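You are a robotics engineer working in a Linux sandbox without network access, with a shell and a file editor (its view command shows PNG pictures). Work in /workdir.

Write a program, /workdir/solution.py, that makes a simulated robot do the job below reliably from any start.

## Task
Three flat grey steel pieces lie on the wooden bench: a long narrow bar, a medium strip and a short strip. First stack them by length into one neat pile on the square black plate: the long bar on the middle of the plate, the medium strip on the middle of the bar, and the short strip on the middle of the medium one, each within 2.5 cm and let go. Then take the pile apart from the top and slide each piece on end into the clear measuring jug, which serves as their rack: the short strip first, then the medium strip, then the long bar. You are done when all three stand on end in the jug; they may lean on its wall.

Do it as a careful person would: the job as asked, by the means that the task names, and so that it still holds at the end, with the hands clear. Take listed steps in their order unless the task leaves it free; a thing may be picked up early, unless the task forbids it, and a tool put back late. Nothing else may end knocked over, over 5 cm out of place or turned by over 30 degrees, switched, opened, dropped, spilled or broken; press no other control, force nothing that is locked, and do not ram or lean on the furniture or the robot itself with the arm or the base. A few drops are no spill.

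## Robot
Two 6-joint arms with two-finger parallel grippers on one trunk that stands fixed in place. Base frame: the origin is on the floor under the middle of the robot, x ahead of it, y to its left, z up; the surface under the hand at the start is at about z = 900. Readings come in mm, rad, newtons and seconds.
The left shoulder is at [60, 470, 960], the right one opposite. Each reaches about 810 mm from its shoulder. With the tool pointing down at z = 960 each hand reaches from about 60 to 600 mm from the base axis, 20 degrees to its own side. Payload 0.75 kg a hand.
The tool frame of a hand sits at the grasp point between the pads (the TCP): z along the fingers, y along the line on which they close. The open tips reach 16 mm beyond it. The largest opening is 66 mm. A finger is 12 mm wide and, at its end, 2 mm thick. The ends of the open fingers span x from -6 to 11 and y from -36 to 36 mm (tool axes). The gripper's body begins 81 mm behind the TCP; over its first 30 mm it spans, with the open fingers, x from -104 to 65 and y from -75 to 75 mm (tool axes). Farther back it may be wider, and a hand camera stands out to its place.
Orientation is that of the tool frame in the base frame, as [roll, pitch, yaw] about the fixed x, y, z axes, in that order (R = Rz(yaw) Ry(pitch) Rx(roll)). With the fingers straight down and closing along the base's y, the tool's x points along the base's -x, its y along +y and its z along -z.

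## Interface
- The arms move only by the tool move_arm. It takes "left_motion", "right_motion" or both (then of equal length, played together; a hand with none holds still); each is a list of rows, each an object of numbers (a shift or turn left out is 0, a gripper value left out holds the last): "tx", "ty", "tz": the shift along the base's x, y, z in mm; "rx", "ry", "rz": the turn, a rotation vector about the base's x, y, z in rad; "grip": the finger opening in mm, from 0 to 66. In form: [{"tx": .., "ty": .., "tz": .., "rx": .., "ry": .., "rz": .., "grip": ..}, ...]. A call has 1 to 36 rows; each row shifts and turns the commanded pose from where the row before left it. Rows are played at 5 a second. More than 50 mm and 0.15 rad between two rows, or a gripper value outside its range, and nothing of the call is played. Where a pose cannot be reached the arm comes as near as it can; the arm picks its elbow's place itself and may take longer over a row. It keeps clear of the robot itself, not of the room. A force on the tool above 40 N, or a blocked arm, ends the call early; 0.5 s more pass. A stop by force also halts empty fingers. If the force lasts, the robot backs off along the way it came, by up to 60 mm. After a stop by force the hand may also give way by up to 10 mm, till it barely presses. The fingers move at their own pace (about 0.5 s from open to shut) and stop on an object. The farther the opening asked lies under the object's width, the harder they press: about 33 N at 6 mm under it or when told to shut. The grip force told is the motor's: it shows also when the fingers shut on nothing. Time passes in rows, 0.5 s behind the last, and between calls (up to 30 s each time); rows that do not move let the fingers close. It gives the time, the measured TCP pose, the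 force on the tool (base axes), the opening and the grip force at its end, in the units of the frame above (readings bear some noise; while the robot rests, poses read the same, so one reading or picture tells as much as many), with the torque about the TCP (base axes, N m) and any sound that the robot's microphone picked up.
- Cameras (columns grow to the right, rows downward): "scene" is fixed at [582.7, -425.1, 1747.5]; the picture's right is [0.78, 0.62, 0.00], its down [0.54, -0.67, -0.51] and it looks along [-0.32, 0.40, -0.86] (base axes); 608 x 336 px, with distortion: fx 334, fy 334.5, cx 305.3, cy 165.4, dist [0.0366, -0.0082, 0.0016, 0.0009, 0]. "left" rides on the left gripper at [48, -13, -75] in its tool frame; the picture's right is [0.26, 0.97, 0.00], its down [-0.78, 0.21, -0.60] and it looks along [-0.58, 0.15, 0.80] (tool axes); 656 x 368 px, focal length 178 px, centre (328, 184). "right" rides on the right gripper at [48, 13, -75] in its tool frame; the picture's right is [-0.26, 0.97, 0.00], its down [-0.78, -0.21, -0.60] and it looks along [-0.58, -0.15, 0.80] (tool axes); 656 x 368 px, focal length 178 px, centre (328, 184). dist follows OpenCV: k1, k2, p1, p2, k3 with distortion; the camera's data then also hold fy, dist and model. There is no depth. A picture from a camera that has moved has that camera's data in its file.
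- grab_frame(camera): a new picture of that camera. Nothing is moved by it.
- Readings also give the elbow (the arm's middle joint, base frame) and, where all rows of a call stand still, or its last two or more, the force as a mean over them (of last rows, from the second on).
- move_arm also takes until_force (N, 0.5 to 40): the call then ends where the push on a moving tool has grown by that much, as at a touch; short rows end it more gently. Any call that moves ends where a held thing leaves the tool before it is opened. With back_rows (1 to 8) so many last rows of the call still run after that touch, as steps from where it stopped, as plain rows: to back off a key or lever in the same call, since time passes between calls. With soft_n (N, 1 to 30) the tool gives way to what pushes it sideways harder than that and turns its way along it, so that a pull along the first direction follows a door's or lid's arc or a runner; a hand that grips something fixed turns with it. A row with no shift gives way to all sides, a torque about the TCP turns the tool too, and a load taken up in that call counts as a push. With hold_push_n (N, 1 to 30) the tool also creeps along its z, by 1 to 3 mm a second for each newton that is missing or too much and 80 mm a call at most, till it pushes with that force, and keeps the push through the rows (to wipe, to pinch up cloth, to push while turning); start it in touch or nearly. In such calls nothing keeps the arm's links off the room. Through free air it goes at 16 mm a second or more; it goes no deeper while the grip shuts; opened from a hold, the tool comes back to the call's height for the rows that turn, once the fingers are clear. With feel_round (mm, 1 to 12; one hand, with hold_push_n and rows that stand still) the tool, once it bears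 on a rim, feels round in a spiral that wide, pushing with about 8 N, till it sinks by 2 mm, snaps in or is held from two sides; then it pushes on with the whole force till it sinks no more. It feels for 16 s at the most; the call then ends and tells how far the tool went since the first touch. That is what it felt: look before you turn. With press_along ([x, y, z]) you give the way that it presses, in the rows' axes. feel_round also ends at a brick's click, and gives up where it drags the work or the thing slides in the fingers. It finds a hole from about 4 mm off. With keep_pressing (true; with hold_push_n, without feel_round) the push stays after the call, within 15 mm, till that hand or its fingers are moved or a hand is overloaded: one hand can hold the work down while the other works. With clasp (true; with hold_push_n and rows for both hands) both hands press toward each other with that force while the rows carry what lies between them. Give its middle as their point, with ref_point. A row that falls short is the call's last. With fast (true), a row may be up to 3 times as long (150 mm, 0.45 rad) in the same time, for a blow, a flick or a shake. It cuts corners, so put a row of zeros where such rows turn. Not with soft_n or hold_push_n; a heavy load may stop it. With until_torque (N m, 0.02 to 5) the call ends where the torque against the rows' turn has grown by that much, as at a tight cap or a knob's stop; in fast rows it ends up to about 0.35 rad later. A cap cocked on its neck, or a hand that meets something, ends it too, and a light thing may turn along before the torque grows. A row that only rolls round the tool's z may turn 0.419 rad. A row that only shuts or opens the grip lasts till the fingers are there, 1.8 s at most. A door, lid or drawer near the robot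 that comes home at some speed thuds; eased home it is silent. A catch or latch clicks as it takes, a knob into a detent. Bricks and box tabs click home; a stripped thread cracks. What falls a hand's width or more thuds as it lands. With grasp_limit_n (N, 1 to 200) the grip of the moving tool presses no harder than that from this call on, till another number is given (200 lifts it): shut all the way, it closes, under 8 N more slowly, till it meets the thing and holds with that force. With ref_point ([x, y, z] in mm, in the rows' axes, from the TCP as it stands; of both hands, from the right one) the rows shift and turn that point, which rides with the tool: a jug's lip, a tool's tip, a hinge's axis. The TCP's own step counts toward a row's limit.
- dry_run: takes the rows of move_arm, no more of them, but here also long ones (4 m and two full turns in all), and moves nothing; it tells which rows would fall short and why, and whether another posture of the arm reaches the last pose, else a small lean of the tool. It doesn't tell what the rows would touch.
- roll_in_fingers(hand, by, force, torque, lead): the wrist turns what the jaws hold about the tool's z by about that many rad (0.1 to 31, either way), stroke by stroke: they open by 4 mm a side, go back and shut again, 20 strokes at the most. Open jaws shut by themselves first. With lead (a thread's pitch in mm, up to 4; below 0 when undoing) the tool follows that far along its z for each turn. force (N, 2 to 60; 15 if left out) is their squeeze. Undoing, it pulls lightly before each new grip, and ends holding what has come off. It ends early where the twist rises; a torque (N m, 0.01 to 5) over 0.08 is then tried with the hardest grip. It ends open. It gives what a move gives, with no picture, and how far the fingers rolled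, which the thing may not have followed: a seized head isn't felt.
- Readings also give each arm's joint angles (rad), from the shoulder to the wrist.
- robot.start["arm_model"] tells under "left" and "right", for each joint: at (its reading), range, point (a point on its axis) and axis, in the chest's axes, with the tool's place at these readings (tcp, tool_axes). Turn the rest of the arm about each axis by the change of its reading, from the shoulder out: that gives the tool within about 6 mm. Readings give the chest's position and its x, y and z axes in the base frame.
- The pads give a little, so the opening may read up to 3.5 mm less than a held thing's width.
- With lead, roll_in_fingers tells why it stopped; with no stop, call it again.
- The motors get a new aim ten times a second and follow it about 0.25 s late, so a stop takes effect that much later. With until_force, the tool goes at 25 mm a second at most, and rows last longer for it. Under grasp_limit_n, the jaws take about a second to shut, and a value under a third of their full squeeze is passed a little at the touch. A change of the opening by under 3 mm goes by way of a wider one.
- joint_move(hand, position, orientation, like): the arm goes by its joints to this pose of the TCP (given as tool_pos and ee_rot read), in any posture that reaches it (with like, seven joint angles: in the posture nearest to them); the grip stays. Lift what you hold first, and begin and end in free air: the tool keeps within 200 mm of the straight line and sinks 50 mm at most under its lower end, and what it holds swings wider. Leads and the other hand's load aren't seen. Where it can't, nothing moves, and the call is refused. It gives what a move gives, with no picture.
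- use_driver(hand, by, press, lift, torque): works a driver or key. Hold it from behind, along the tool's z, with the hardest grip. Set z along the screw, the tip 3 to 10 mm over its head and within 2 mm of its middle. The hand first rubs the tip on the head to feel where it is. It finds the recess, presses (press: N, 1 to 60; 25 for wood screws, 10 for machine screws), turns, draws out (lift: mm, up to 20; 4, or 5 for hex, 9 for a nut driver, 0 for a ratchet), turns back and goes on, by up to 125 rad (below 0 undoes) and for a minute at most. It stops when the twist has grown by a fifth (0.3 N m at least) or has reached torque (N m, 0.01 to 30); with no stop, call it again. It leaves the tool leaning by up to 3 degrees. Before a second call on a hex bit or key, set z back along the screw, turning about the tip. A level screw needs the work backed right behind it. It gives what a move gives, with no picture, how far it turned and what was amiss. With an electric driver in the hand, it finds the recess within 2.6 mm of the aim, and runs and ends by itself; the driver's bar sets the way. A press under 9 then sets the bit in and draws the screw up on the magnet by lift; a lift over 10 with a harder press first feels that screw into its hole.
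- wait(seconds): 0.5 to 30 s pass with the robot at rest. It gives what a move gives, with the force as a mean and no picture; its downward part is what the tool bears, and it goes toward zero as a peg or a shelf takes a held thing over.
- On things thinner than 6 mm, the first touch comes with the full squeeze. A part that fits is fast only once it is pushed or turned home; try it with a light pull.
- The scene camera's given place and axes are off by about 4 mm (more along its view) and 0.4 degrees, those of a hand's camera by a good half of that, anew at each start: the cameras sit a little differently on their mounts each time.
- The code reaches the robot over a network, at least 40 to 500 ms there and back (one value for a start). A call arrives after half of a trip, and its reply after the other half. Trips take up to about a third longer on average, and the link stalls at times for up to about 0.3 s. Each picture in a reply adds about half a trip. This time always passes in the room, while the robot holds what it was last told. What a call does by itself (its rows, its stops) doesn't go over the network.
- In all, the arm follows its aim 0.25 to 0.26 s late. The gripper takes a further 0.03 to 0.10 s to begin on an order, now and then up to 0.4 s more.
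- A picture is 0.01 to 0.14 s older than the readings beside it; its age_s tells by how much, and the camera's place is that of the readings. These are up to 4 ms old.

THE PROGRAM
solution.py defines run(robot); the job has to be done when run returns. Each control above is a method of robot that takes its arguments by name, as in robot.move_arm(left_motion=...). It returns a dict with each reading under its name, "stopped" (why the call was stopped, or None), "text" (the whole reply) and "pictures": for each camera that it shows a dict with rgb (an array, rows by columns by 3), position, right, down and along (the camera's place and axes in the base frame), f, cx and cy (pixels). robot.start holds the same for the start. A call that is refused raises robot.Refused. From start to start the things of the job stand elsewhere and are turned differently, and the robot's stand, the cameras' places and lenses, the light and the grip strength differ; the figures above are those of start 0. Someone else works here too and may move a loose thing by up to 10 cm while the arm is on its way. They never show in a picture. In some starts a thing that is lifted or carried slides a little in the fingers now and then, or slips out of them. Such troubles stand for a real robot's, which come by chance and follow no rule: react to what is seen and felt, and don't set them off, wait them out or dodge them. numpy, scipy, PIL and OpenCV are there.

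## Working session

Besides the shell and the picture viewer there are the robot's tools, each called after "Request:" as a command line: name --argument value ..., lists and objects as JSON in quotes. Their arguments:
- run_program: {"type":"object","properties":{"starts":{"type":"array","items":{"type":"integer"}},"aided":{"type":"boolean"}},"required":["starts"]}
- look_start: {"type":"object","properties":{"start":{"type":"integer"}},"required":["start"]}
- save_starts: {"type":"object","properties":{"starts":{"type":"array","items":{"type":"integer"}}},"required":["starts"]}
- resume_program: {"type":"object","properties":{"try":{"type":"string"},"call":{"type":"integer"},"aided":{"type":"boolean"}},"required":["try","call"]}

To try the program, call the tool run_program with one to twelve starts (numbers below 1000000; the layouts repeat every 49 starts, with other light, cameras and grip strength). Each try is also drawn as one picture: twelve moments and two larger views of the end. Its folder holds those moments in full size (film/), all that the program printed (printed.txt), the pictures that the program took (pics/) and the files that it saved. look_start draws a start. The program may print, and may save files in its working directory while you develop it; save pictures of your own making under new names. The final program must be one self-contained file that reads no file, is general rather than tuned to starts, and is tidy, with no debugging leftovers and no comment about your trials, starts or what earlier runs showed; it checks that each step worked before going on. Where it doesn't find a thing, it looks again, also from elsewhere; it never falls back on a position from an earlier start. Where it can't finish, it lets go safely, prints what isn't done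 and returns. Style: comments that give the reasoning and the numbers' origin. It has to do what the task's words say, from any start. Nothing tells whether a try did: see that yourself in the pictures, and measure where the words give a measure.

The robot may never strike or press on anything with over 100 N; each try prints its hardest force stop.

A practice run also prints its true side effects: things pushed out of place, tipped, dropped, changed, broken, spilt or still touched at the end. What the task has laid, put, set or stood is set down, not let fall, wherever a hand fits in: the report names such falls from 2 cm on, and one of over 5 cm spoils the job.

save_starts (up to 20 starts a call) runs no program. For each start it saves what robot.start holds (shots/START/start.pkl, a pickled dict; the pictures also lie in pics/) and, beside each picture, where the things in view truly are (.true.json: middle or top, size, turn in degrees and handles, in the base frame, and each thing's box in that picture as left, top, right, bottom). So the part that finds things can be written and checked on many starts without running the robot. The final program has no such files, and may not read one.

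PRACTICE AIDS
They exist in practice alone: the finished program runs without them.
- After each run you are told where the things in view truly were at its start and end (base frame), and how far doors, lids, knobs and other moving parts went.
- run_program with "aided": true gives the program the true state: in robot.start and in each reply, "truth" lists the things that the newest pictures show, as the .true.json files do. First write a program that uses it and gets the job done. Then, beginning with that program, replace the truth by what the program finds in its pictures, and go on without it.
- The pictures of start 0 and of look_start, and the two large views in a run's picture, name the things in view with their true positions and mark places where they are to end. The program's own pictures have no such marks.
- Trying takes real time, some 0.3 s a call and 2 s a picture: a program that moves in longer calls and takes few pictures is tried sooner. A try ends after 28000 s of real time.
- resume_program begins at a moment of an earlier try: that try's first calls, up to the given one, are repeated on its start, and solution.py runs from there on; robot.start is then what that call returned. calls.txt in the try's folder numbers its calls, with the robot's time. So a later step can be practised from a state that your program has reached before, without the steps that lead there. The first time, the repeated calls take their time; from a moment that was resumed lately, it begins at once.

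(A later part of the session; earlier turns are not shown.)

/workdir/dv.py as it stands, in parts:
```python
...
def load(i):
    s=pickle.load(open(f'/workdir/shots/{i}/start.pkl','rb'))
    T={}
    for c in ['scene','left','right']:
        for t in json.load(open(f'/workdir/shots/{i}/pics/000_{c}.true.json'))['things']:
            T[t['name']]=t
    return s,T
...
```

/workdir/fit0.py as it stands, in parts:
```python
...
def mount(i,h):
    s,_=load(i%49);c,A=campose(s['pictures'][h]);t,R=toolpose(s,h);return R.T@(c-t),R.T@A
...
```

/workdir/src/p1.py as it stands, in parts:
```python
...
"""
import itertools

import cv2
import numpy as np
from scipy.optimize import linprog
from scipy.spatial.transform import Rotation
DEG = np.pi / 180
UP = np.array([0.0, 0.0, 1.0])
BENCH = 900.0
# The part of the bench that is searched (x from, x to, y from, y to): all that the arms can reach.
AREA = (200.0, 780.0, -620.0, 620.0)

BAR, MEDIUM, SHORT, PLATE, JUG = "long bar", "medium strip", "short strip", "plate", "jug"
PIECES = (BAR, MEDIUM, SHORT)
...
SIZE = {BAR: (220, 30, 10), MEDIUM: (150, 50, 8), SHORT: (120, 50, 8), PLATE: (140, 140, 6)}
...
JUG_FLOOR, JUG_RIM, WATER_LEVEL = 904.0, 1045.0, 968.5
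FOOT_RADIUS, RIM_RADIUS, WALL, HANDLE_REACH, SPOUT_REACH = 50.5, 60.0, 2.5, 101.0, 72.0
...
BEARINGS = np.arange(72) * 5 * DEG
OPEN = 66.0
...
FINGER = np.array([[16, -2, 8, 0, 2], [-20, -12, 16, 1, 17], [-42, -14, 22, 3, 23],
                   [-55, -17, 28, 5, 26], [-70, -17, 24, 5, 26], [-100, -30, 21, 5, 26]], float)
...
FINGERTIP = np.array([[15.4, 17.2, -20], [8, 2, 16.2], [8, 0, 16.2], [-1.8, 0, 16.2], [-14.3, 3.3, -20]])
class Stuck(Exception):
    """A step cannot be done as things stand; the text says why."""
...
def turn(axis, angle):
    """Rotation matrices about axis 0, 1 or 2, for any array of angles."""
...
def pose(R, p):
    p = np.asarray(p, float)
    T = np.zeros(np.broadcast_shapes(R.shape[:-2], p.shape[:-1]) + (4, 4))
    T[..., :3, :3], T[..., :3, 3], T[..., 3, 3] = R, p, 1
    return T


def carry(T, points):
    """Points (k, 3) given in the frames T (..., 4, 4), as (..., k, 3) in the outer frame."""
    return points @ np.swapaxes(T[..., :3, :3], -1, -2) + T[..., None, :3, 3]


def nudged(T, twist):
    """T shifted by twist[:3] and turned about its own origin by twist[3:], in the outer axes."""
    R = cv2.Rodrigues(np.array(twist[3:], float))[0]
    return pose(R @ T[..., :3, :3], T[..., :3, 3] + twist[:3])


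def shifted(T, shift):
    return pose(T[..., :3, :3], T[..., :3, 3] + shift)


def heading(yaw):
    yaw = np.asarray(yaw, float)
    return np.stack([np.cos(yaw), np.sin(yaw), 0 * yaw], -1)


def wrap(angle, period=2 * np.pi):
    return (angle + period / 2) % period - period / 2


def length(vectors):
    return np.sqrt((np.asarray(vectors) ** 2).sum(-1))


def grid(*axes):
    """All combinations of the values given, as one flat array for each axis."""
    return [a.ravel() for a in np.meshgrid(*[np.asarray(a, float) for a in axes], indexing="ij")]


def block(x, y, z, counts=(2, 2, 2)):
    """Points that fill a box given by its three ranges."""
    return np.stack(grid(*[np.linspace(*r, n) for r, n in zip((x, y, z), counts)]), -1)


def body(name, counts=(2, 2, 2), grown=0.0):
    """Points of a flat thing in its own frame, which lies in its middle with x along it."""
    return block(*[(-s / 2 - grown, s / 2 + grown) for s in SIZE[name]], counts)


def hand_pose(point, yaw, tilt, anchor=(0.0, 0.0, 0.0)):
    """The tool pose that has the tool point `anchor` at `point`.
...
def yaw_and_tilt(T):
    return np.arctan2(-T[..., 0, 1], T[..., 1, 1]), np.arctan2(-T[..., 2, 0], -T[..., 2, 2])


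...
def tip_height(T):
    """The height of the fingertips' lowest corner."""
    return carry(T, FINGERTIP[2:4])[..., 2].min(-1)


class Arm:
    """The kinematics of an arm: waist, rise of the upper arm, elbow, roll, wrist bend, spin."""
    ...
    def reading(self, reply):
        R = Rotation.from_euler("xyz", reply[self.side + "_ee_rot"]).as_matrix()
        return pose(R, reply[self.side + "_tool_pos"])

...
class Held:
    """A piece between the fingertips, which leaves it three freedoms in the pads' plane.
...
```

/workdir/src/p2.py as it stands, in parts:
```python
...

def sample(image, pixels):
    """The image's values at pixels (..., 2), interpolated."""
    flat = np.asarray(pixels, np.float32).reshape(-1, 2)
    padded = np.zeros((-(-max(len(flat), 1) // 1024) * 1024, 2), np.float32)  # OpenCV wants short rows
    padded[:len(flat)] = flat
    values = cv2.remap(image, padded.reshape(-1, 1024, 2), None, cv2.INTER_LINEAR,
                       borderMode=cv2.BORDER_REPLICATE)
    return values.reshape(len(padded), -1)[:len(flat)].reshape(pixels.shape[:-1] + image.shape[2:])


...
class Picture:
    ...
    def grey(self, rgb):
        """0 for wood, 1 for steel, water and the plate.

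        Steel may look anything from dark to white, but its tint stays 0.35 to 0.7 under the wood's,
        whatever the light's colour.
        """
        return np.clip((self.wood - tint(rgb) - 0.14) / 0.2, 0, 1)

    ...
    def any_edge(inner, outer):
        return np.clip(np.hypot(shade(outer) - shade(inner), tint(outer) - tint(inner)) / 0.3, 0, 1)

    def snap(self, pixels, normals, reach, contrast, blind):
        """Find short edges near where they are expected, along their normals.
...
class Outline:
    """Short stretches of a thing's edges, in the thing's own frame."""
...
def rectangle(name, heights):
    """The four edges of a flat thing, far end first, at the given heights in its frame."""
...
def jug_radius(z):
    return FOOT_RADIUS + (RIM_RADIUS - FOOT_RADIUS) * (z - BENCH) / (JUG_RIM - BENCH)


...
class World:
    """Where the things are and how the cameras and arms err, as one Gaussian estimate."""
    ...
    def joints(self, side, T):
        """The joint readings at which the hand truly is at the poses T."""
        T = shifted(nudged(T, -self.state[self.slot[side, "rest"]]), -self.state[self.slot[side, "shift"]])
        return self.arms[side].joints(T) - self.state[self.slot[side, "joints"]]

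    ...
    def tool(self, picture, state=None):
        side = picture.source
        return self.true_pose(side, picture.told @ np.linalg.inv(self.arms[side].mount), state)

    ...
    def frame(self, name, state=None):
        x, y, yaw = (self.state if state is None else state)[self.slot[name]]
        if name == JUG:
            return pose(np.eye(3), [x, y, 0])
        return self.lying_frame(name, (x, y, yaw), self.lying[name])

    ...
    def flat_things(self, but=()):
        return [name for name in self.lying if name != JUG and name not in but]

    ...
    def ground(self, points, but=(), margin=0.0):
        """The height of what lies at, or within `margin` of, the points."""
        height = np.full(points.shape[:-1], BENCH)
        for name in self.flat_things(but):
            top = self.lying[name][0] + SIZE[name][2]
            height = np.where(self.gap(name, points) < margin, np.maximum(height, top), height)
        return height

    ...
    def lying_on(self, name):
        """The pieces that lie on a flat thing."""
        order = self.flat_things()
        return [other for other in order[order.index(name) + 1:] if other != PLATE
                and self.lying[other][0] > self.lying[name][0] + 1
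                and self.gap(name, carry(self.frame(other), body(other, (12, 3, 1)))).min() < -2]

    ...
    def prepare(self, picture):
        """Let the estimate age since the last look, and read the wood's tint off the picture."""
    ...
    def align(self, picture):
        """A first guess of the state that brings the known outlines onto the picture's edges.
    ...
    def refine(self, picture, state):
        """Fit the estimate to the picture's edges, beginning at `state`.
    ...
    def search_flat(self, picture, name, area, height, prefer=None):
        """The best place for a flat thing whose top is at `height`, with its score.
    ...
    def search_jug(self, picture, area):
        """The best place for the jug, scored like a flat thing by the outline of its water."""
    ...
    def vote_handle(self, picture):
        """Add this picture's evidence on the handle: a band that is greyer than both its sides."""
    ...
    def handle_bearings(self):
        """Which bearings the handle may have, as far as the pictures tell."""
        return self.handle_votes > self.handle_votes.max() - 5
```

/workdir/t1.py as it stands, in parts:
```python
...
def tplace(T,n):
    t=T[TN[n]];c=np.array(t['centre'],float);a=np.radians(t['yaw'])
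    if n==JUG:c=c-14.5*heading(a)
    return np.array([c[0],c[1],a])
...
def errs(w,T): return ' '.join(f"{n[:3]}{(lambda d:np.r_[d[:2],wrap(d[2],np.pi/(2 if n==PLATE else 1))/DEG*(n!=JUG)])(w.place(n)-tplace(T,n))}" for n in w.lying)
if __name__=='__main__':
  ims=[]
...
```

```bash
cd /workdir && cat >> src/p2.py <<'EOF'

    def relocate(self, picture, name):
        """Search the picture for a thing: around its place if it has one, else on the whole bench.

        Returns the score and the place.
        """
        known = name in self.lying
        x, y, _ = place = self.place(name)
        # Someone may have moved it by 10 cm.
        area = (x - 115, x + 115, y - 115, y + 115) if known else AREA
        if name == JUG:
            return self.search_jug(picture, area)
        if name == PLATE:
            return self.search_flat(picture, name, area, BENCH + SIZE[name][2] / 2, place if known else None)
        if known:
            best = self.search_flat(picture, name, area, self.lying[name][0] + SIZE[name][2], place)
            if best[0] > SURE or self.lying[name][0] == BENCH:
                return best
        else:
            best = self.search_flat(picture, name, area, BENCH + SIZE[name][2])
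        # It may lie higher or lower than thought: on the bench, or on any other thing.
        for other in self.flat_things([name]):
            if best[0] < SURE:
                x, y, _ = self.place(other)
                top = self.lying[other][0] + SIZE[other][2]
                best = max(best, self.search_flat(picture, name, (x - 90, x + 90, y - 90, y + 90), top + SIZE[name][2]))
        if known:
            best = max(best, self.search_flat(picture, name, area, BENCH + SIZE[name][2]))
        return best

    def moved_to(self, name, place):
        """Take note that a thing lies elsewhere; what lay on it is taken to have gone along."""
        old = self.place(name)
        riders = self.lying_on(name) if name in self.flat_things() else []
        turned = wrap(place[2] - old[2], np.pi / 2 if name == PLATE else np.pi)
        for thing in [name] + riders:
            self.lying.pop(thing, None)
        self.put(name, place, 15.0)
        if name == PLATE:
            self.lying = {PLATE: self.lying[PLATE], **self.lying}
        for rider in riders:
            self.put(rider, np.array(place) * [1, 1, 0] + turn(2, turned) @ (self.place(rider) - old * [1, 1, 0]) + UP * turned)
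        if name == JUG and length((old - place)[:2]) > 20:
            self.handle_votes[:] = 0

    def study(self, picture, wanted):
        """Learn from a picture, and search it for the wanted things.

        Returns the share of the outline found for each thing in view, and the wanted things seen.
        """
        self.prepare(picture)
        before, kept = (self.state.copy(), self.covariance.copy()), True
        found, seen = self.refine(picture, self.align(picture)), set()
        for name in wanted:
            score, place = self.relocate(picture, name)
            step = self.place(name) - place
            stayed = (name in self.lying and length(step[:2]) < 6 + length(self.camera(picture)[:3, 3] - self.frame(name)[:3, 3]) / 150
                      and abs(wrap(step[2], np.pi / 2 if name == PLATE else np.pi)) < 5 * DEG)
            if stayed and score > LIKELY:
                seen.add(name)
            elif score > (SURE if name != JUG else LIKELY + 0.1):
                if kept:  # the fit so far has used a wrong place
                    self.state, self.covariance = before
                    kept = False
                self.moved_to(name, place)
                seen.add(name)
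        if not kept:
            found = self.refine(picture, self.align(picture))
        if found.get(JUG, 0) >= 0.5:
            self.vote_handle(picture)
        return found, seen

    def gauge(self, picture, held, swings):
        """How a piece hangs in the fingers, or None if the picture does not show it."""
        name, side = held.name, picture.source
        camera, blind = np.linalg.inv(self.tool(picture)) @ self.camera(picture), self.blind(picture, None)
        # The hand's camera sees the underside's long edges, and both edges of the end it holds.
        under, over = (rectangle(name, [z * SIZE[name][2] / 2] * 4) for z in (-1, 1))
        outline = Outline(name, [under[1], under[3], under[2], over[2]], picture.any_edge, 12)
        swing, ahead, above = grid(swings, held.ahead + np.arange(-14, 31, 2), held.above + np.array([-3, 0, 3]))
        frames = Held(name, swing, ahead, above).frame
        middles = outline.points.mean(1)
        inner, outer = (picture.pixels(camera, carry(frames, middles + 1.5 * s * outline.outward)) for s in (-1, 1))
        contrast = picture.any_edge(sample(picture.rgb, inner), sample(picture.rgb, outer))
        best = np.argmax(np.where(sample(blind, inner) + sample(blind, outer) < 0.2, contrast, 0.4).sum(1))

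        def view(v):
            return outline.seen(picture, camera, nudged(Held(name, *v[:3]).frame, [0, v[3], 0, v[4], 0, v[5]]))

        spread = np.array([0.3, 10, 2, 1, 0.02, 0.02])
        prior = np.array([swing[best], ahead[best], held.above, 0, 0, 0])
        fit = np.array([swing[best], ahead[best], above[best], 0, 0, 0])
        for reach in (4, 3, 2):
            pixels, normals = view(fit)
            offsets, strength, shown = picture.snap(pixels, normals, reach, outline.contrast, blind)
            good = shown & (strength > 0.45) & (outline.edge != 2)
            goal = pixels.mean(1) + offsets[:, None] * normals
            fit = least_squares(lambda v: np.r_[((view(v)[0].mean(1) - goal) * normals).sum(1)[good] / 0.5, (v - prior) / spread],
                                fit, x_scale=spread, loss="soft_l1").x
        sides = [(good & (outline.edge == k)).sum() for k in (0, 1)]
        return Held(name, *fit[:3]) if min(sides) >= 2 and good.sum() > 0.5 * (shown & (outline.edge != 2)).sum() else None
EOF
python3 - <<'EOF'
s=open('/workdir/src/p2.py').read()
s=s.replace('''def sample(image, pixels):''','''# Scores of a search: enough to confirm a thing where it was expected, and to take it to be elsewhere.
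LIKELY, SURE = 0.45, 0.7


def sample(image, pixels):''',1)
s=s.replace("        name, side = held.name, picture.source\n","        name = held.name\n")
open('/workdir/src/p2.py','w').write(s)
s=open('/workdir/src/p1.py').read()
s=s.replace("from scipy.optimize import linprog","from scipy.optimize import least_squares, linprog").replace("import itertools\n\n","")
s=s.replace("AREA = (200.0, 780.0, -620.0, 620.0)","AREA = (230.0, 740.0, -560.0, 600.0)")
open('/workdir/src/p1.py','w').write(s)
EOF
cat > src/p3.py <<'EOF'


# ---------------------------------------------------------------------------------- planning

# Costs are counted so that LIMIT is what cannot be done, and a second handling costs RELAY.
LIMIT, RELAY = 100.0, 40.0
TILTS = np.arange(-20, 46, 5) * DEG
HOVER = 45.0  # how far back along the fingers the hand stops for a last look
# The pieces are 8 or 10 thick; on a pile the fingertips stay this far above the one below.
SPARE = 2.3
# How far from its end a piece is pinched to let it swivel. More is safer against slipping, but the
# fingers then go deeper into the jug, and the weight has less leverage.
INSET = {SHORT: 20.0, MEDIUM: 25.0, BAR: 40.0}
# Where a piece's foot goes, from the jug's axis away from the hand, and how far it leans that way.
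# The strips lean on the far wall, one before the other; the bar gets the near wall to itself.
RACK = {SHORT: (8.0, 8 * DEG), MEDIUM: (-10.0, 12 * DEG), BAR: (-27.0, -8 * DEG)}
# The gripper's rail, the housing ahead of it, and the camera behind.
HAND_BODY = np.concatenate([block((-25, 25), (-75, 75), (-81, -115), (2, 7, 2)),
                            block((-104, -60), (-25, 25), (-81, -135), (2, 3, 2)),
                            block((42, 65), (-30, 30), (-68, -111), (2, 3, 2))])


def over(value, easy, limit):
    """A cost that is 0 up to `easy` and reaches LIMIT at `limit`."""
    return LIMIT * np.maximum((value - easy) / (limit - easy), 0) ** 2


def outside(*beyond):
    """The signed distance to a box, from how far a point lies beyond it in each direction."""
    return np.sqrt(sum(np.maximum(b, 0) ** 2 for b in beyond)) + np.minimum(np.maximum.reduce(beyond), 0)


def hand_points(opening):
    z = np.arange(16, -66, -9.0)
    x0, x1, _, y = (np.interp(-z, -FINGER[:, 0], FINGER[:, k]) for k in range(1, 5))
    return np.concatenate([HAND_BODY] + [np.stack([x, side * (opening / 2 + y), z], -1)
                                         for x in (x0, x1) for side in (-1, 1)])


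def backed_off(T, distance):
    return shifted(T, -np.asarray(distance)[..., None] * T[..., :3, 2])


def pinch(place, height, flip, tilt, offset):
    """The pose that pinches a piece `offset` ahead of its middle with the fingertips at `height`."""
    yaw = place[..., 2] + flip
    T = hand_pose(place * [1, 1, 0] + heading(yaw) * np.asarray(offset)[..., None], yaw, tilt, Held.TIPS)
    return shifted(T, UP * (height - tip_height(T))[..., None])


class Planner:
    """Chooses grips, places and ways by what they cost in reach and in room around the jug."""

    def __init__(self, world):
        self.world = world
        self.random = np.random.default_rng(0)
        self.bare = None  # the scene picture that shows where the bench is free

    # -- single poses

    def jug_distance(self, points, hollow=False):
        world = self.world
        if JUG not in world.lying:  # not found yet: keep above the height of its rim
            return points[..., 2] - JUG_RIM
        x, y, z = np.moveaxis(points - world.frame(JUG)[:3, 3], -1, 0)
        radius = np.hypot(x, y)
        wall = radius - jug_radius(np.minimum(z, JUG_RIM))
        distance = outside(np.abs(wall + WALL / 2) - WALL / 2 if hollow else wall, z - JUG_RIM)
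        aside = np.abs(wrap(BEARINGS[:, None] - BEARINGS[world.handle_bearings()])).min(1)
        index = np.round(np.arctan2(y, x) / BEARINGS[1]).astype(int)
        for half_turns, reach, low, high in ((0, HANDLE_REACH, 930, 1041), (1, SPOUT_REACH, 1025, JUG_RIM)):
            k = (index + half_turns * len(BEARINGS) // 2) % len(BEARINGS)
            out = radius * np.cos(aside)[k]
            distance = np.minimum(distance, outside(np.maximum(out - reach, RIM_RADIUS - out),
                                                    radius * np.sin(aside)[k] - 12, np.maximum(z - high, low - z)))
        return distance

    def room(self, side, T, opening, held=None, hollow=False):
        """The least distance of the hand, its load and the arm from the jug."""
        arm = self.world.arms[side]
        points = hand_points(opening)
        if held:
            points = np.concatenate([points, carry(held.frame, body(held.name, (9, 2, 1)))])
        wrist, elbow = arm.wrist(T)[..., None, :], arm.elbow(arm.joints(T))[..., None, :]
        links = np.concatenate([wrist + np.linspace(0, 1, 9)[:, None] * (elbow - wrist),
                                wrist + np.array([[35.0], [70.0]]) * T[..., None, :3, 2],
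                                elbow + np.array([[0.15], [0.3], [0.45]]) * (arm.shoulder - elbow)], -2)
        return np.minimum(self.jug_distance(carry(T, points), hollow).min(-1),
                          self.jug_distance(links).min(-1) - 38)  # the links' radius

    def strain(self, side, T):
        """The cost of coming near a joint's stop, a straight elbow or a straight wrist."""
        arm = self.world.arms[side]
        _, rise, elbow, roll, bend, spin = np.moveaxis(self.world.joints(side, T), -1, 0) / DEG
        to_wrist = arm.wrist(T) - arm.shoulder
        return (over(rise, 18, 10.5) + over(elbow, 34, 21) + over(elbow, 135, 155)
                + over(length(to_wrist), arm.upper + arm.fore - 5, arm.upper + arm.fore + 15)
                + over(length(to_wrist[..., :2]), 150, 80) + over(bend, 28, 12) + over(bend, 114, 125)
                + over(np.abs(roll), 110, 160) + over(np.abs(spin), 120, 168))

    def cost(self, side, T, opening, held=None, hollow=False, room=28.0):
        cost = np.array(self.strain(side, T))
        near = cost < 4 * LIMIT  # the rest is out of the question anyway
        cost[near] += over(self.room(side, T[near], opening, held, hollow), room, 0 if hollow else 2)
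        return cost

    # -- grips and places

    def tip_level(self, name):
        """The height that the fingertips go down to beside a piece."""
        under = self.world.lying[name][0]
        return under if under < BENCH + 0.5 else under + SPARE

    def finger_room(self, name, T):
        """How much free space lies beside a piece where the fingers come down, on either side."""
        along, side, gap = grid([-14, 0, 12], [1, -1], np.arange(1, 25))
        yaw = yaw_and_tilt(T)[0]
        points = carry(pose(turn(2, yaw), carry(T, Held.TIPS[None])[..., 0, :]),
                       np.stack([along, side * (SIZE[name][1] / 2 + gap), 0 * gap], -1))
        free = self.world.ground(points, [name]) < self.tip_level(name) + 0.5
        return np.cumprod(free.reshape(yaw.shape + (3, 2, 24)).all(-3), -1).sum(-1)

    def grips(self, side, name, places, height, offset):
        """The poses and costs of pinching a piece at `places`: by place, by side and by tilt."""
        T = pinch(np.asarray(places)[..., None, None, :], height, np.array([[0], [np.pi]]), TILTS, offset)
        opening = min(SIZE[name][1] + 16, OPEN)
        cost = np.maximum(self.cost(side, T, opening), self.cost(side, backed_off(T, HOVER), opening))
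        # Nearly upright fingers hold best, and the camera sees most.
        return T, cost + ((TILTS - 10 * DEG) / (8 * DEG)) ** 2

    def picks(self, side, name, offset):
        """Like grips, for a piece as it lies among its neighbours."""
        T, cost = self.grips(side, name, self.world.place(name), self.tip_level(name), offset)
        return T, cost + over(self.finger_room(name, T).min(-1), 17, 5)

    def end_offset(self, name):
        return INSET[name] - SIZE[name][0] / 2

    def crowding(self, name, places, but=()):
        """The cost of laying a piece at `places` for how near it comes to other things."""
        points = carry(pose(turn(2, places[..., 2]), places * [1, 1, 0] + UP * (BENCH + 35)), body(name, (12, 3, 1)))
        cost = over(self.jug_distance(points).min(-1), 25, 3)
        for other in self.world.flat_things([name, *but]):
            cost = cost + over(self.world.gap(other, points).min(-1), 26, 5)
        return cost

    def pile_height(self, name):
        """The height of a piece's underside in the finished pile."""
        return BENCH + SIZE[PLATE][2] + sum(SIZE[n][2] for n in PIECES[:PIECES.index(name)])

    def free_spots(self, name):
        """Places on bare wood, amid the things, where a piece can lie."""
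        world, picture = self.world, self.bare
        spots = np.stack(grid(np.arange(320, 621, 30), np.arange(-400, 441, 30), np.arange(0, 180, 30) * DEG), -1)
        spots = spots[self.crowding(name, spots) < 1]
        points = carry(pose(turn(2, spots[:, 2]), spots * [1, 1, 0] + UP * BENCH), body(name, (9, 3, 1), 12.0) * [1, 1, 0])
        pixels = picture.pixels(world.camera(picture), points)
        inside = sample(picture.blind(None, [], 0), pixels) < 0.2
        wood = (picture.grey(sample(picture.rgb, pixels)) < 0.5) & inside
        return spots[(wood | self.cleared(points)).mean(-1) > 0.93]

    def cleared(self, points):
        """Whether a piece lay at the points when the bench was first looked at."""
        inside = np.zeros(points.shape[:-1], bool)
        for name, (x, y, yaw) in self.first_places.items():
            inside |= (np.abs((points[..., :2] - [x, y]) @ turn(2, yaw)[:2, :2]) < np.array(SIZE[name][:2]) / 2 + 12).all(-1)
        return inside

    def relay(self, name, onward):
        """The cheapest way to lay a piece on a free spot from which it can go on.

        `onward` gives the cost of going on from places. Returns the cost, the arm, the tilt,
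        the grip's offset and the spot.
        """
        spots, place = self.free_spots(name), self.world.place(name)
        spots = spots[np.argsort(length((spots - place)[:, :2]))[:600]]
        best = (np.inf, None, 0, 0, place)
        if not len(spots):
            return best
        extra = onward(spots) + length((spots - place)[:, :2]) / 40 + np.abs(wrap(spots[:, 2] - place[2], np.pi)) * 2
        for side in self.world.arms:
            put = self.grips(side, name, spots, BENCH, 0.0)[1].min(-2) + extra[:, None]
            for offset in (0.0, -15.0, 15.0, -30.0, 30.0, -45.0, 45.0):
                # Held off its middle a piece droops, so that its end trails over the bench.
                cost = put + self.picks(side, name, offset)[1].min(-2) + (offset / 7) ** 2
                spot, tilt = np.unravel_index(np.argmin(cost), cost.shape)
                if cost[spot, tilt] < best[0]:
                    best = (cost[spot, tilt], side, tilt, offset, spots[spot])
        return best

    def pile_yaw(self):
        """The pile's direction that makes building it and taking it apart cheapest."""
        world = self.world
        places = np.stack(grid(*world.place(PLATE)[:2, None], np.arange(0, 180, 6) * DEG), -1)
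        total = self.crowding(BAR, places, [PLATE])
        racking = {side: self.rack_yaw(side)[0] for side in world.arms}
        for name in PIECES:
            height = self.pile_height(name)
            pick = {side: self.picks(side, name, 0.0)[1].min(-2) for side in world.arms}
            put = {side: self.grips(side, name, places, height, 0.0)[1].min(-2) for side in world.arms}
            any_put = np.minimum.reduce([cost.min(-1) for cost in put.values()])
            relayed = RELAY + min(min(cost.min() for cost in pick.values()), LIMIT) + any_put
            total += np.minimum.reduce([(pick[side] + put[side]).min(-1) for side in world.arms] + [relayed])
            for side in world.arms:
                end = self.grips(side, name, places, height + SPARE, self.end_offset(name))[1].min((-2, -1))
                racking[side] = racking[side] + np.minimum(end, RELAY + any_put)
        return places[np.argmin(total + np.minimum.reduce(list(racking.values()))), 2]

    # -- standing a piece up and into the jug

    def arc(self, name, grip, share, tilt, steps=12):
        """Poses that raise a pinched end until the piece hangs, while the hand tilts to `tilt`.

        With `share` 1 the end swings about the other one; with less, that one slides along.
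        """
        yaw, first = yaw_and_tilt(grip)
        reach, part = SIZE[name][0] - INSET[name], np.arange(1, steps + 1) / steps
        angle = np.minimum(part * 1.2, 1) * 65 * DEG
        height = reach * np.sin(angle) + np.maximum(part * 6 - 5, 0) * (reach * (1 - np.sin(65 * DEG)) + 22)
        ahead = np.asarray(share)[..., None] * reach * (1 - np.cos(angle))
        points = carry(grip, Held.TIPS[None]) + heading(yaw) * ahead[..., None] + UP * height[:, None]
        return hand_pose(points, yaw, first + (np.asarray(tilt)[..., None] - first) * part, Held.TIPS)

    def lift(self, side, name, grip, swing):
        share, tilt = grid([0.9, 0.6, 0.3, 0, -0.4], np.linspace(yaw_and_tilt(grip)[1], swing + 8 * DEG, 5))
        arcs = self.arc(name, grip, share, tilt)
        cost = self.cost(side, arcs, SIZE[name][1]).mean(-1) + 8 * (0.9 - share) + 6 * np.abs(swing + 8 * DEG - tilt)
        return arcs[np.argmin(cost)]

    def retilt(self, side, T, held, tilt):
        """A pose near T, as high or higher, in which the hand can take on this tilt."""
        ahead, aside, higher, turned = grid([-60, 0, 50, 100], [-60, 0, 60], [0, 40, 80, 130], np.arange(-3, 4) * 15 * DEG)
        yaw = yaw_and_tilt(T)[0]
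        shift = np.stack([ahead, aside, higher], -1)
        poses = hand_pose(carry(T, Held.TIPS[None]) + shift @ turn(2, yaw).T, yaw + turned, tilt, Held.TIPS)
        hanging = Held(held.name, tilt - 15 * DEG, held.ahead, held.above)
        cost = self.cost(side, poses, SIZE[held.name][1], hanging, room=40) + length(shift) / 10 + np.abs(turned) * 10
        return poses[np.argmin(cost)]

    def in_jug(self, held, yaw, height, entry_lean):
        """Poses that have a hanging piece's foot at these heights on its way into the jug."""
        foot, lean = RACK[held.name]
        part = np.clip((np.asarray(height) - JUG_FLOOR) / (JUG_RIM + 25 - JUG_FLOOR), 0, 1)
        points = (self.world.frame(JUG)[:3, 3] + heading(yaw) * (foot + (-8 - foot) * part)[..., None]
                  + UP * np.asarray(height)[..., None])
        return hand_pose(points, yaw, held.swing - lean - (entry_lean - lean) * part, held.foot)

    def slide_in(self, side, held, yaw):
        """The cost of sliding a hanging piece into the jug, and the lean at which it enters.

        Far from the shoulder the hand cannot get high enough over the jug, so the foot goes first.
        """
        lean = RACK[held.name][1]
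        entries = np.arange(min(lean, 0), -41 * DEG, -8 * DEG)
        T = self.in_jug(held, np.asarray(yaw)[..., None, None], np.linspace(JUG_FLOOR, JUG_RIM + 30, 5), entries[:, None])
        cost = self.cost(side, T, SIZE[held.name][1] + 8, held, hollow=True, room=12).max(-1) + (lean - entries) * 25
        return cost.min(-1), entries[np.argmin(cost, -1)]

    def best_swing(self, side, name, yaw):
        """The swing at which a piece goes into the jug best, and the cost of that."""
        swings = np.arange(20, 66, 5) * DEG
        cost = np.array([self.slide_in(side, Held(name, s, -self.end_offset(name), 0.0), yaw)[0] + s * 20 for s in swings])
        return cost.min(0), swings[np.argmin(cost, 0)]

    def rack_yaw(self, side):
        """The cost of racking all three with this arm, and the hand's heading for it."""
        yaws = self.world.arms[side].bearing(self.world.place(JUG)) + np.arange(-4, 5) * 12 * DEG
        cost = sum(self.best_swing(side, name, yaws)[0] for name in PIECES) + np.abs(np.arange(-4, 5))
        return cost.min(), yaws[np.argmin(cost)]

    # -- viewpoints and ways

    def floor_room(self, T, held):
        """How high the fingertips and their load are over the flat things."""
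        points = FINGERTIP[2:4] if not held else np.concatenate([FINGERTIP[2:4], carry(held.frame, body(held.name, (3, 2, 1)))])
        points = carry(T, points)
        return (points[..., 2] - self.world.ground(points, margin=45)).min(-1)

    def viewpoint(self, side, point, held, opening, avoid=()):
        """A pose from which the hand's camera sees `point`, unlike the views in `avoid`."""
        arm = self.world.arms[side]
        # The fingers hide the picture's lower half, and a load its middle.
        distance, aside, turned, tilt = grid([230, 280, 340, 420], np.array([-35, 35] if held else [-30, 0, 30]) * DEG,
                                             np.arange(-2, 3) * 22 * DEG, np.arange(-10, 51, 10) * DEG)
        sight = np.stack([-0.17 * np.cos(aside), np.sin(aside), np.cos(aside)], -1)
        T = hand_pose(point, arm.bearing(point) + turned, tilt, arm.mount[:3, 3] + sight * distance[:, None])
        cost = (self.cost(side, T, opening, held, room=60) + over(self.floor_room(T, held), 50, 15)
                + distance / 40 + np.abs(aside) * 4 + np.abs(turned) * 4 + (tilt / (20 * DEG)) ** 2)
        for other in avoid:
            cost += 40 * np.exp(-(length(T[:, :3, 3] - other[:3, 3]) / 150) ** 2)
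        best = np.argmin(cost)
        return T[best] if cost[best] < LIMIT else None

    def route(self, side, start, goal, held, opening):
        """A smooth way from one pose to another, as closely spaced poses.

        It is a Bezier curve in radius, bearing and height about the shoulder, and in the hand's
        yaw and tilt. Its three inner points are found by trying ever smaller random changes.
        """
        arm = self.world.arms[side]

        def polar(T):
            yaw, tilt = yaw_and_tilt(T)
            bearing = arm.bearing(T[:3, 3])
            return np.array([length((T[:3, 3] - arm.shoulder)[:2]), bearing, T[2, 3], wrap(yaw - bearing), tilt])

        ends = np.array([polar(start), polar(goal)])

        def curve(inner, count):
            t = np.linspace(0, 1, count)[:, None]
            weights = np.array([1, 4, 6, 4, 1]) * t ** np.arange(5) * (1 - t) ** np.arange(4, -1, -1)
            radius, bearing, z, spin, tilt = np.moveaxis(weights[:, 1:4] @ inner + weights[:, ::4] @ ends, -1, 0)
            points = arm.shoulder * [1, 1, 0] + heading(bearing) * radius[..., None] + UP * z[..., None]
            return hand_pose(points, bearing + spin, tilt)

        def trouble(T):
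            cost = self.cost(side, T, opening, held, room=45) + over(self.floor_room(T, held), 32, 2)
            if held:  # a load stays over the middle of the bench, short of the clutter at its back
                points = carry(T @ held.frame, body(held.name, (3, 1, 1)))
                cost += over(points[..., 1, 0], 320, 120) + over(points[..., 0].max(-1), 660, 860)
            return cost

        def price(inner):
            T = curve(inner, 24)
            steps, cost = strides(T), trouble(T)
            along = 1 + np.minimum(cost[..., 1:] + cost[..., :-1], 5000) / 12
            if held:  # and low, in case it slips
                along = along + np.maximum(T[..., 1:, 2, 3] - max(ends[:, 2]), 0) / 200
            return (steps * along).sum(-1) + cost.max(-1)

        straight = ends[0] + np.array([[0.25], [0.5], [0.75]]) * (ends[1] - ends[0])
        best = straight
        if trouble(curve(straight, 24)).max() > max(trouble(np.stack([start, goal])).max(), 3) + 1:
            size = np.array([90, 0.12, 90, 0.25, 0.25])
            higher, nearer, tilted = grid([0, 60, 150, 250, 380], [0, -100, -220, 120], [0, 0.35])
            tried = straight + np.stack([nearer, 0 * higher, higher, 0 * higher, tilted], -1)[:, None]
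            for scale in (1, 0.8, 0.6, 0.45, 0.3, 0.2, 0.12):
                elite = tried[np.argsort(price(tried))[:4]]
                tried = np.concatenate([elite, np.repeat(elite, 20, 0) + scale * size * self.random.normal(size=(80, 3, 5))
                                        * (self.random.random((80, 3, 5)) < 0.5)])
            best = tried[np.argmin(price(tried))]
        way = curve(best, 120)
        cost = trouble(way)
        if cost.max() > 1.3 * max(cost[0], cost[-1], LIMIT):
            raise Stuck(f"the {side} arm has no free way")
        return way


def strides(T):
    """The lengths of the steps between successive poses; a turn counts as a 200 mm lever's way."""
    change = np.diff(T, axis=-3)
    return np.maximum(length(change[..., :3, 3]), 200 * np.sqrt((change[..., :3, :3] ** 2).sum((-2, -1)) / 2))
EOF
cat > t6.py <<'EOF'
exec(open('t1.py').read().split("if __name__")[0]);exec(open('src/p3.py').read())
for i in range(int(sys.argv[1]),49,2):
    s,T=load(i);w=World({h:Arm(h,s) for h in('left','right')});w.readings={h:a.reading(s) for h,a in w.arms.items()};t0=time.time()
    for n in (PLATE,JUG)+PIECES: w.put(n,tplace(T,n))
    w.handle_votes=-20*(np.abs(wrap(BEARINGS-w.place(JUG)[2]))>6*DEG);p=Planner(w)
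    line=f'{i:2d} pick'
    for n in PIECES:
        c={h:p.picks(h,n,0.)[1] for h in w.arms};h=min(c,key=lambda h:c[h].min());k=np.unravel_index(c[h].argmin(),c[h].shape);line+=f' {h[0]}{c[h].min():.0f}/{TILTS[k[1]]/DEG:.0f}'
    line+=' short off '+' '.join(f'{min(p.picks("left",SHORT,o)[1].min(),999):.0f}' for o in(-45,-30,-15,15,30,45)) if c[h].min()>30 else ''
    y=p.pile_yaw();pl=np.r_[w.place(PLATE)[:2],y];line+=f' | pile {y/DEG:.0f} crowd {p.crowding(BAR,pl,[PLATE]):.0f}'
    for h in w.arms:
        r,ry=p.rack_yaw(h);line+=f' | {h[0]} put {min(999,p.grips(h,SHORT,pl,924,0.)[1].min()):.0f} end '+','.join(f'{min(999,p.grips(h,n,pl,p.pile_height(n),p.end_offset(n))[1].min()):.0f}' for n in PIECES[::-1])+f' rack {min(r,999):.0f}'
        if h=='left': line+=' sw '+','.join(f'{p.best_swing(h,n,ry)[1]/DEG:.0f}' for n in PIECES[::-1])
    print(line,'%.0fs'%(time.time()-t0),flush=True)
EOF
export OMP_NUM_THREADS=1; (python3 t6.py 0 > dev/o0.txt &  python3 t6.py 1 > dev/o1.txt; wait); sort -n dev/o0.txt dev/o1.txt
```

```text
 0 pick r0/10 r0/10 l0/10 | pile 0 crowd 0 | l put 999 end 999,999,991 rack 123 sw 30,30,30 | r put 0 end 0,0,0 rack 205 2s
 1 pick r0/10 r0/10 l28/0 | pile 54 crowd 0 | l put 0 end 0,0,0 rack 118 sw 30,25,20 | r put 6 end 2,0,0 rack 999 2s
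 2 pick r0/10 r0/10 l0/10 | pile 96 crowd 0 | l put 4 end 0,0,0 rack 172 sw 35,45,20 | r put 1 end 0,0,0 rack 999 1s
 3 pick r0/10 r0/10 l0/10 | pile 84 crowd 0 | l put 0 end 0,0,2 rack 118 sw 30,25,20 | r put 0 end 0,0,0 rack 999 1s
 4 pick r0/10 r0/10 l0/10 | pile 0 crowd 0 | l put 0 end 0,0,0 rack 118 sw 30,25,20 | r put 999 end 999,999,999 rack 999 1s
 5 pick r0/10 r0/10 l55/-10 short off 91 101 69 57 43 25 | pile 174 crowd 0 | l put 2 end 0,0,0 rack 118 sw 30,25,20 | r put 3 end 0,0,0 rack 999 1s
 6 pick r0/10 r0/10 l63/45 short off 8 13 34 145 76 33 | pile 18 crowd 0 | l put 14 end 10,7,4 rack 118 sw 30,25,20 | r put 14 end 6,4,2 rack 999 1s
 7 pick r0/10 r0/10 l14/-15 | pile 96 crowd 0 | l put 4 end 0,0,0 rack 118 sw 30,25,20 | r put 3 end 0,0,0 rack 999 1s
 8 pick r0/10 r0/10 l0/10 | pile 174 crowd 0 | l put 243 end 19,18,10 rack 125 sw 30,35,30 | r put 2 end 0,0,0 rack 445 1s
 9 pick r4/25 r0/10 l0/10 | pile 162 crowd 0 | l put 31 end 17,13,7 rack 120 sw 30,25,25 | r put 0 end 0,0,0 rack 247 1s
10 pick r0/15 r0/10 l6/-10 | pile 66 crowd 0 | l put 2 end 0,0,2 rack 118 sw 30,25,20 | r put 19 end 7,6,4 rack 999 1s
11 pick r0/10 r0/10 l0/10 | pile 126 crowd 0 | l put 6 end 2,0,0 rack 125 sw 30,35,30 | r put 0 end 0,0,0 rack 216 1s
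12 pick r0/10 r0/10 l0/10 | pile 150 crowd 0 | l put 19 end 10,7,4 rack 161 sw 35,40,30 | r put 0 end 0,0,0 rack 334 1s
13 pick r0/10 r0/10 l30/45 | pile 150 crowd 0 | l put 10 end 4,2,0 rack 125 sw 30,35,20 | r put 0 end 0,0,0 rack 338 1s
14 pick r0/10 r0/10 l0/10 | pile 0 crowd 0 | l put 999 end 999,999,999 rack 135 sw 30,35,40 | r put 0 end 0,0,0 rack 166 1s
15 pick r25/10 r25/10 l0/10 | pile 120 crowd 0 | l put 4 end 2,0,0 rack 132 sw 30,30,35 | r put 0 end 0,0,0 rack 999 2s
16 pick r0/10 r0/10 l0/10 | pile 102 crowd 0 | l put 2 end 0,0,0 rack 127 sw 30,25,20 | r put 0 end 0,0,0 rack 999 1s
17 pick r2/20 r0/10 l41/40 short off 9 14 23 77 90 78 | pile 36 crowd 0 | l put 999 end 999,999,999 rack 205 sw 45,50,25 | r put 10 end 4,2,0 rack 999 1s
18 pick r0/10 r0/10 l0/10 | pile 120 crowd 0 | l put 4 end 2,0,0 rack 207 sw 45,50,30 | r put 0 end 0,0,0 rack 834 1s
19 pick r0/10 r0/10 l0/10 | pile 114 crowd 0 | l put 0 end 0,0,0 rack 125 sw 30,25,20 | r put 0 end 0,0,0 rack 999 2s
20 pick r0/10 r0/10 l0/10 | pile 66 crowd 0 | l put 0 end 0,0,0 rack 125 sw 30,35,30 | r put 2 end 0,0,0 rack 999 1s
21 pick r0/10 r0/10 l0/10 | pile 114 crowd 0 | l put 6 end 2,1,0 rack 175 sw 35,45,20 | r put 0 end 0,0,0 rack 999 1s
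22 pick r0/10 r0/10 l0/10 | pile 0 crowd 0 | l put 2 end 0,0,0 rack 118 sw 30,25,20 | r put 1 end 0,0,0 rack 300 1s
23 pick r0/10 r0/10 l0/10 | pile 168 crowd 0 | l put 6 end 4,2,0 rack 118 sw 30,25,20 | r put 3 end 0,0,0 rack 530 1s
24 pick r0/10 r0/10 l0/10 | pile 168 crowd 0 | l put 2 end 0,0,0 rack 118 sw 30,25,20 | r put 2 end 0,0,0 rack 309 1s
25 pick r0/10 r0/10 l0/10 | pile 66 crowd 0 | l put 0 end 0,0,0 rack 118 sw 30,25,20 | r put 2 end 0,0,0 rack 999 1s
26 pick r0/10 r0/10 l0/15 | pile 114 crowd 0 | l put 2 end 0,0,0 rack 161 sw 35,40,30 | r put 0 end 0,0,0 rack 418 1s
27 pick r0/10 r0/10 l3/20 | pile 174 crowd 0 | l put 2 end 0,0,0 rack 118 sw 30,25,20 | r put 999 end 905,877,849 rack 999 1s
28 pick r0/10 r0/10 l1/15 | pile 120 crowd 0 | l put 6 end 2,0,0 rack 132 sw 30,30,35 | r put 0 end 0,0,0 rack 999 1s
29 pick r0/10 r0/10 l0/10 | pile 120 crowd 0 | l put 2 end 0,0,0 rack 118 sw 30,25,20 | r put 999 end 999,999,999 rack 999 1s
30 pick r0/15 r0/10 l0/10 | pile 162 crowd 0 | l put 4 end 0,0,0 rack 118 sw 30,25,20 | r put 999 end 999,999,999 rack 999 1s
31 pick r0/10 r0/10 l11/35 | pile 114 crowd 0 | l put 4 end 0,0,0 rack 118 sw 30,25,20 | r put 0 end 0,0,0 rack 999 2s
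32 pick r0/10 r0/10 l82/45 short off 8 18 38 174 93 30 | pile 24 crowd 0 | l put 999 end 999,999,999 rack 152 sw 30,40,30 | r put 0 end 0,0,0 rack 265 1s
33 pick r6/10 r6/10 l0/10 | pile 36 crowd 0 | l put 0 end 0,0,0 rack 121 sw 30,30,25 | r put 2 end 0,0,0 rack 999 1s
34 pick r0/15 r0/10 l0/10 | pile 102 crowd 0 | l put 6 end 2,5,7 rack 125 sw 30,25,20 | r put 6 end 4,2,0 rack 999 1s
35 pick r0/10 r0/10 l24/30 | pile 102 crowd 0 | l put 6 end 2,2,0 rack 121 sw 30,30,25 | r put 6 end 2,2,0 rack 999 1s
36 pick r0/10 r0/10 l0/10 | pile 138 crowd 0 | l put 209 end 14,15,8 rack 162 sw 35,40,30 | r put 0 end 0,0,0 rack 207 1s
37 pick r0/10 r0/10 l0/10 | pile 150 crowd 0 | l put 14 end 6,4,2 rack 141 sw 30,40,30 | r put 0 end 0,0,0 rack 545 1s
38 pick r0/10 r0/10 l0/15 | pile 0 crowd 0 | l put 999 end 999,999,999 rack 127 sw 30,30,20 | r put 0 end 0,0,0 rack 138 1s
39 pick r0/10 r0/10 l1/15 | pile 174 crowd 0 | l put 709 end 21,19,12 rack 134 sw 30,35,25 | r put 14 end 6,4,2 rack 999 1s
40 pick r0/10 r0/10 l3/20 | pile 114 crowd 0 | l put 14 end 6,4,2 rack 125 sw 30,35,30 | r put 0 end 0,0,0 rack 741 1s
41 pick r0/10 r0/10 l0/10 | pile 0 crowd 0 | l put 999 end 999,999,999 rack 247 sw 50,55,30 | r put 0 end 0,0,0 rack 999 1s
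42 pick r0/10 r0/10 l302/45 short off 49 90 175 290 216 138 | pile 108 crowd 0 | l put 19 end 10,6,4 rack 125 sw 30,35,30 | r put 0 end 0,0,0 rack 999 1s
43 pick r2/20 r0/10 l0/10 | pile 156 crowd 0 | l put 1 end 0,0,0 rack 118 sw 30,25,20 | r put 999 end 999,999,999 rack 999 1s
44 pick r4/25 r0/10 l6/-5 | pile 48 crowd 0 | l put 0 end 0,0,0 rack 118 sw 30,25,20 | r put 21 end 10,10,4 rack 999 1s
45 pick r2/20 r0/10 l0/10 | pile 114 crowd 0 | l put 4 end 0,0,0 rack 118 sw 30,25,20 | r put 0 end 0,0,0 rack 264 1s
46 pick r2/20 r0/10 l0/10 | pile 30 crowd 0 | l put 0 end 0,0,0 rack 118 sw 30,25,20 | r put 2 end 0,0,0 rack 999 1s
47 pick r0/10 r0/10 l2/20 | pile 108 crowd 0 | l put 6 end 2,2,0 rack 132 sw 30,30,25 | r put 1 end 0,0,0 rack 999 1s
48 pick r0/10 r0/10 l3/10 | pile 108 crowd 0 | l put 4 end 0,0,0 rack 125 sw 30,35,20 | r put 0 end 0,0,0 rack 999 1s
```

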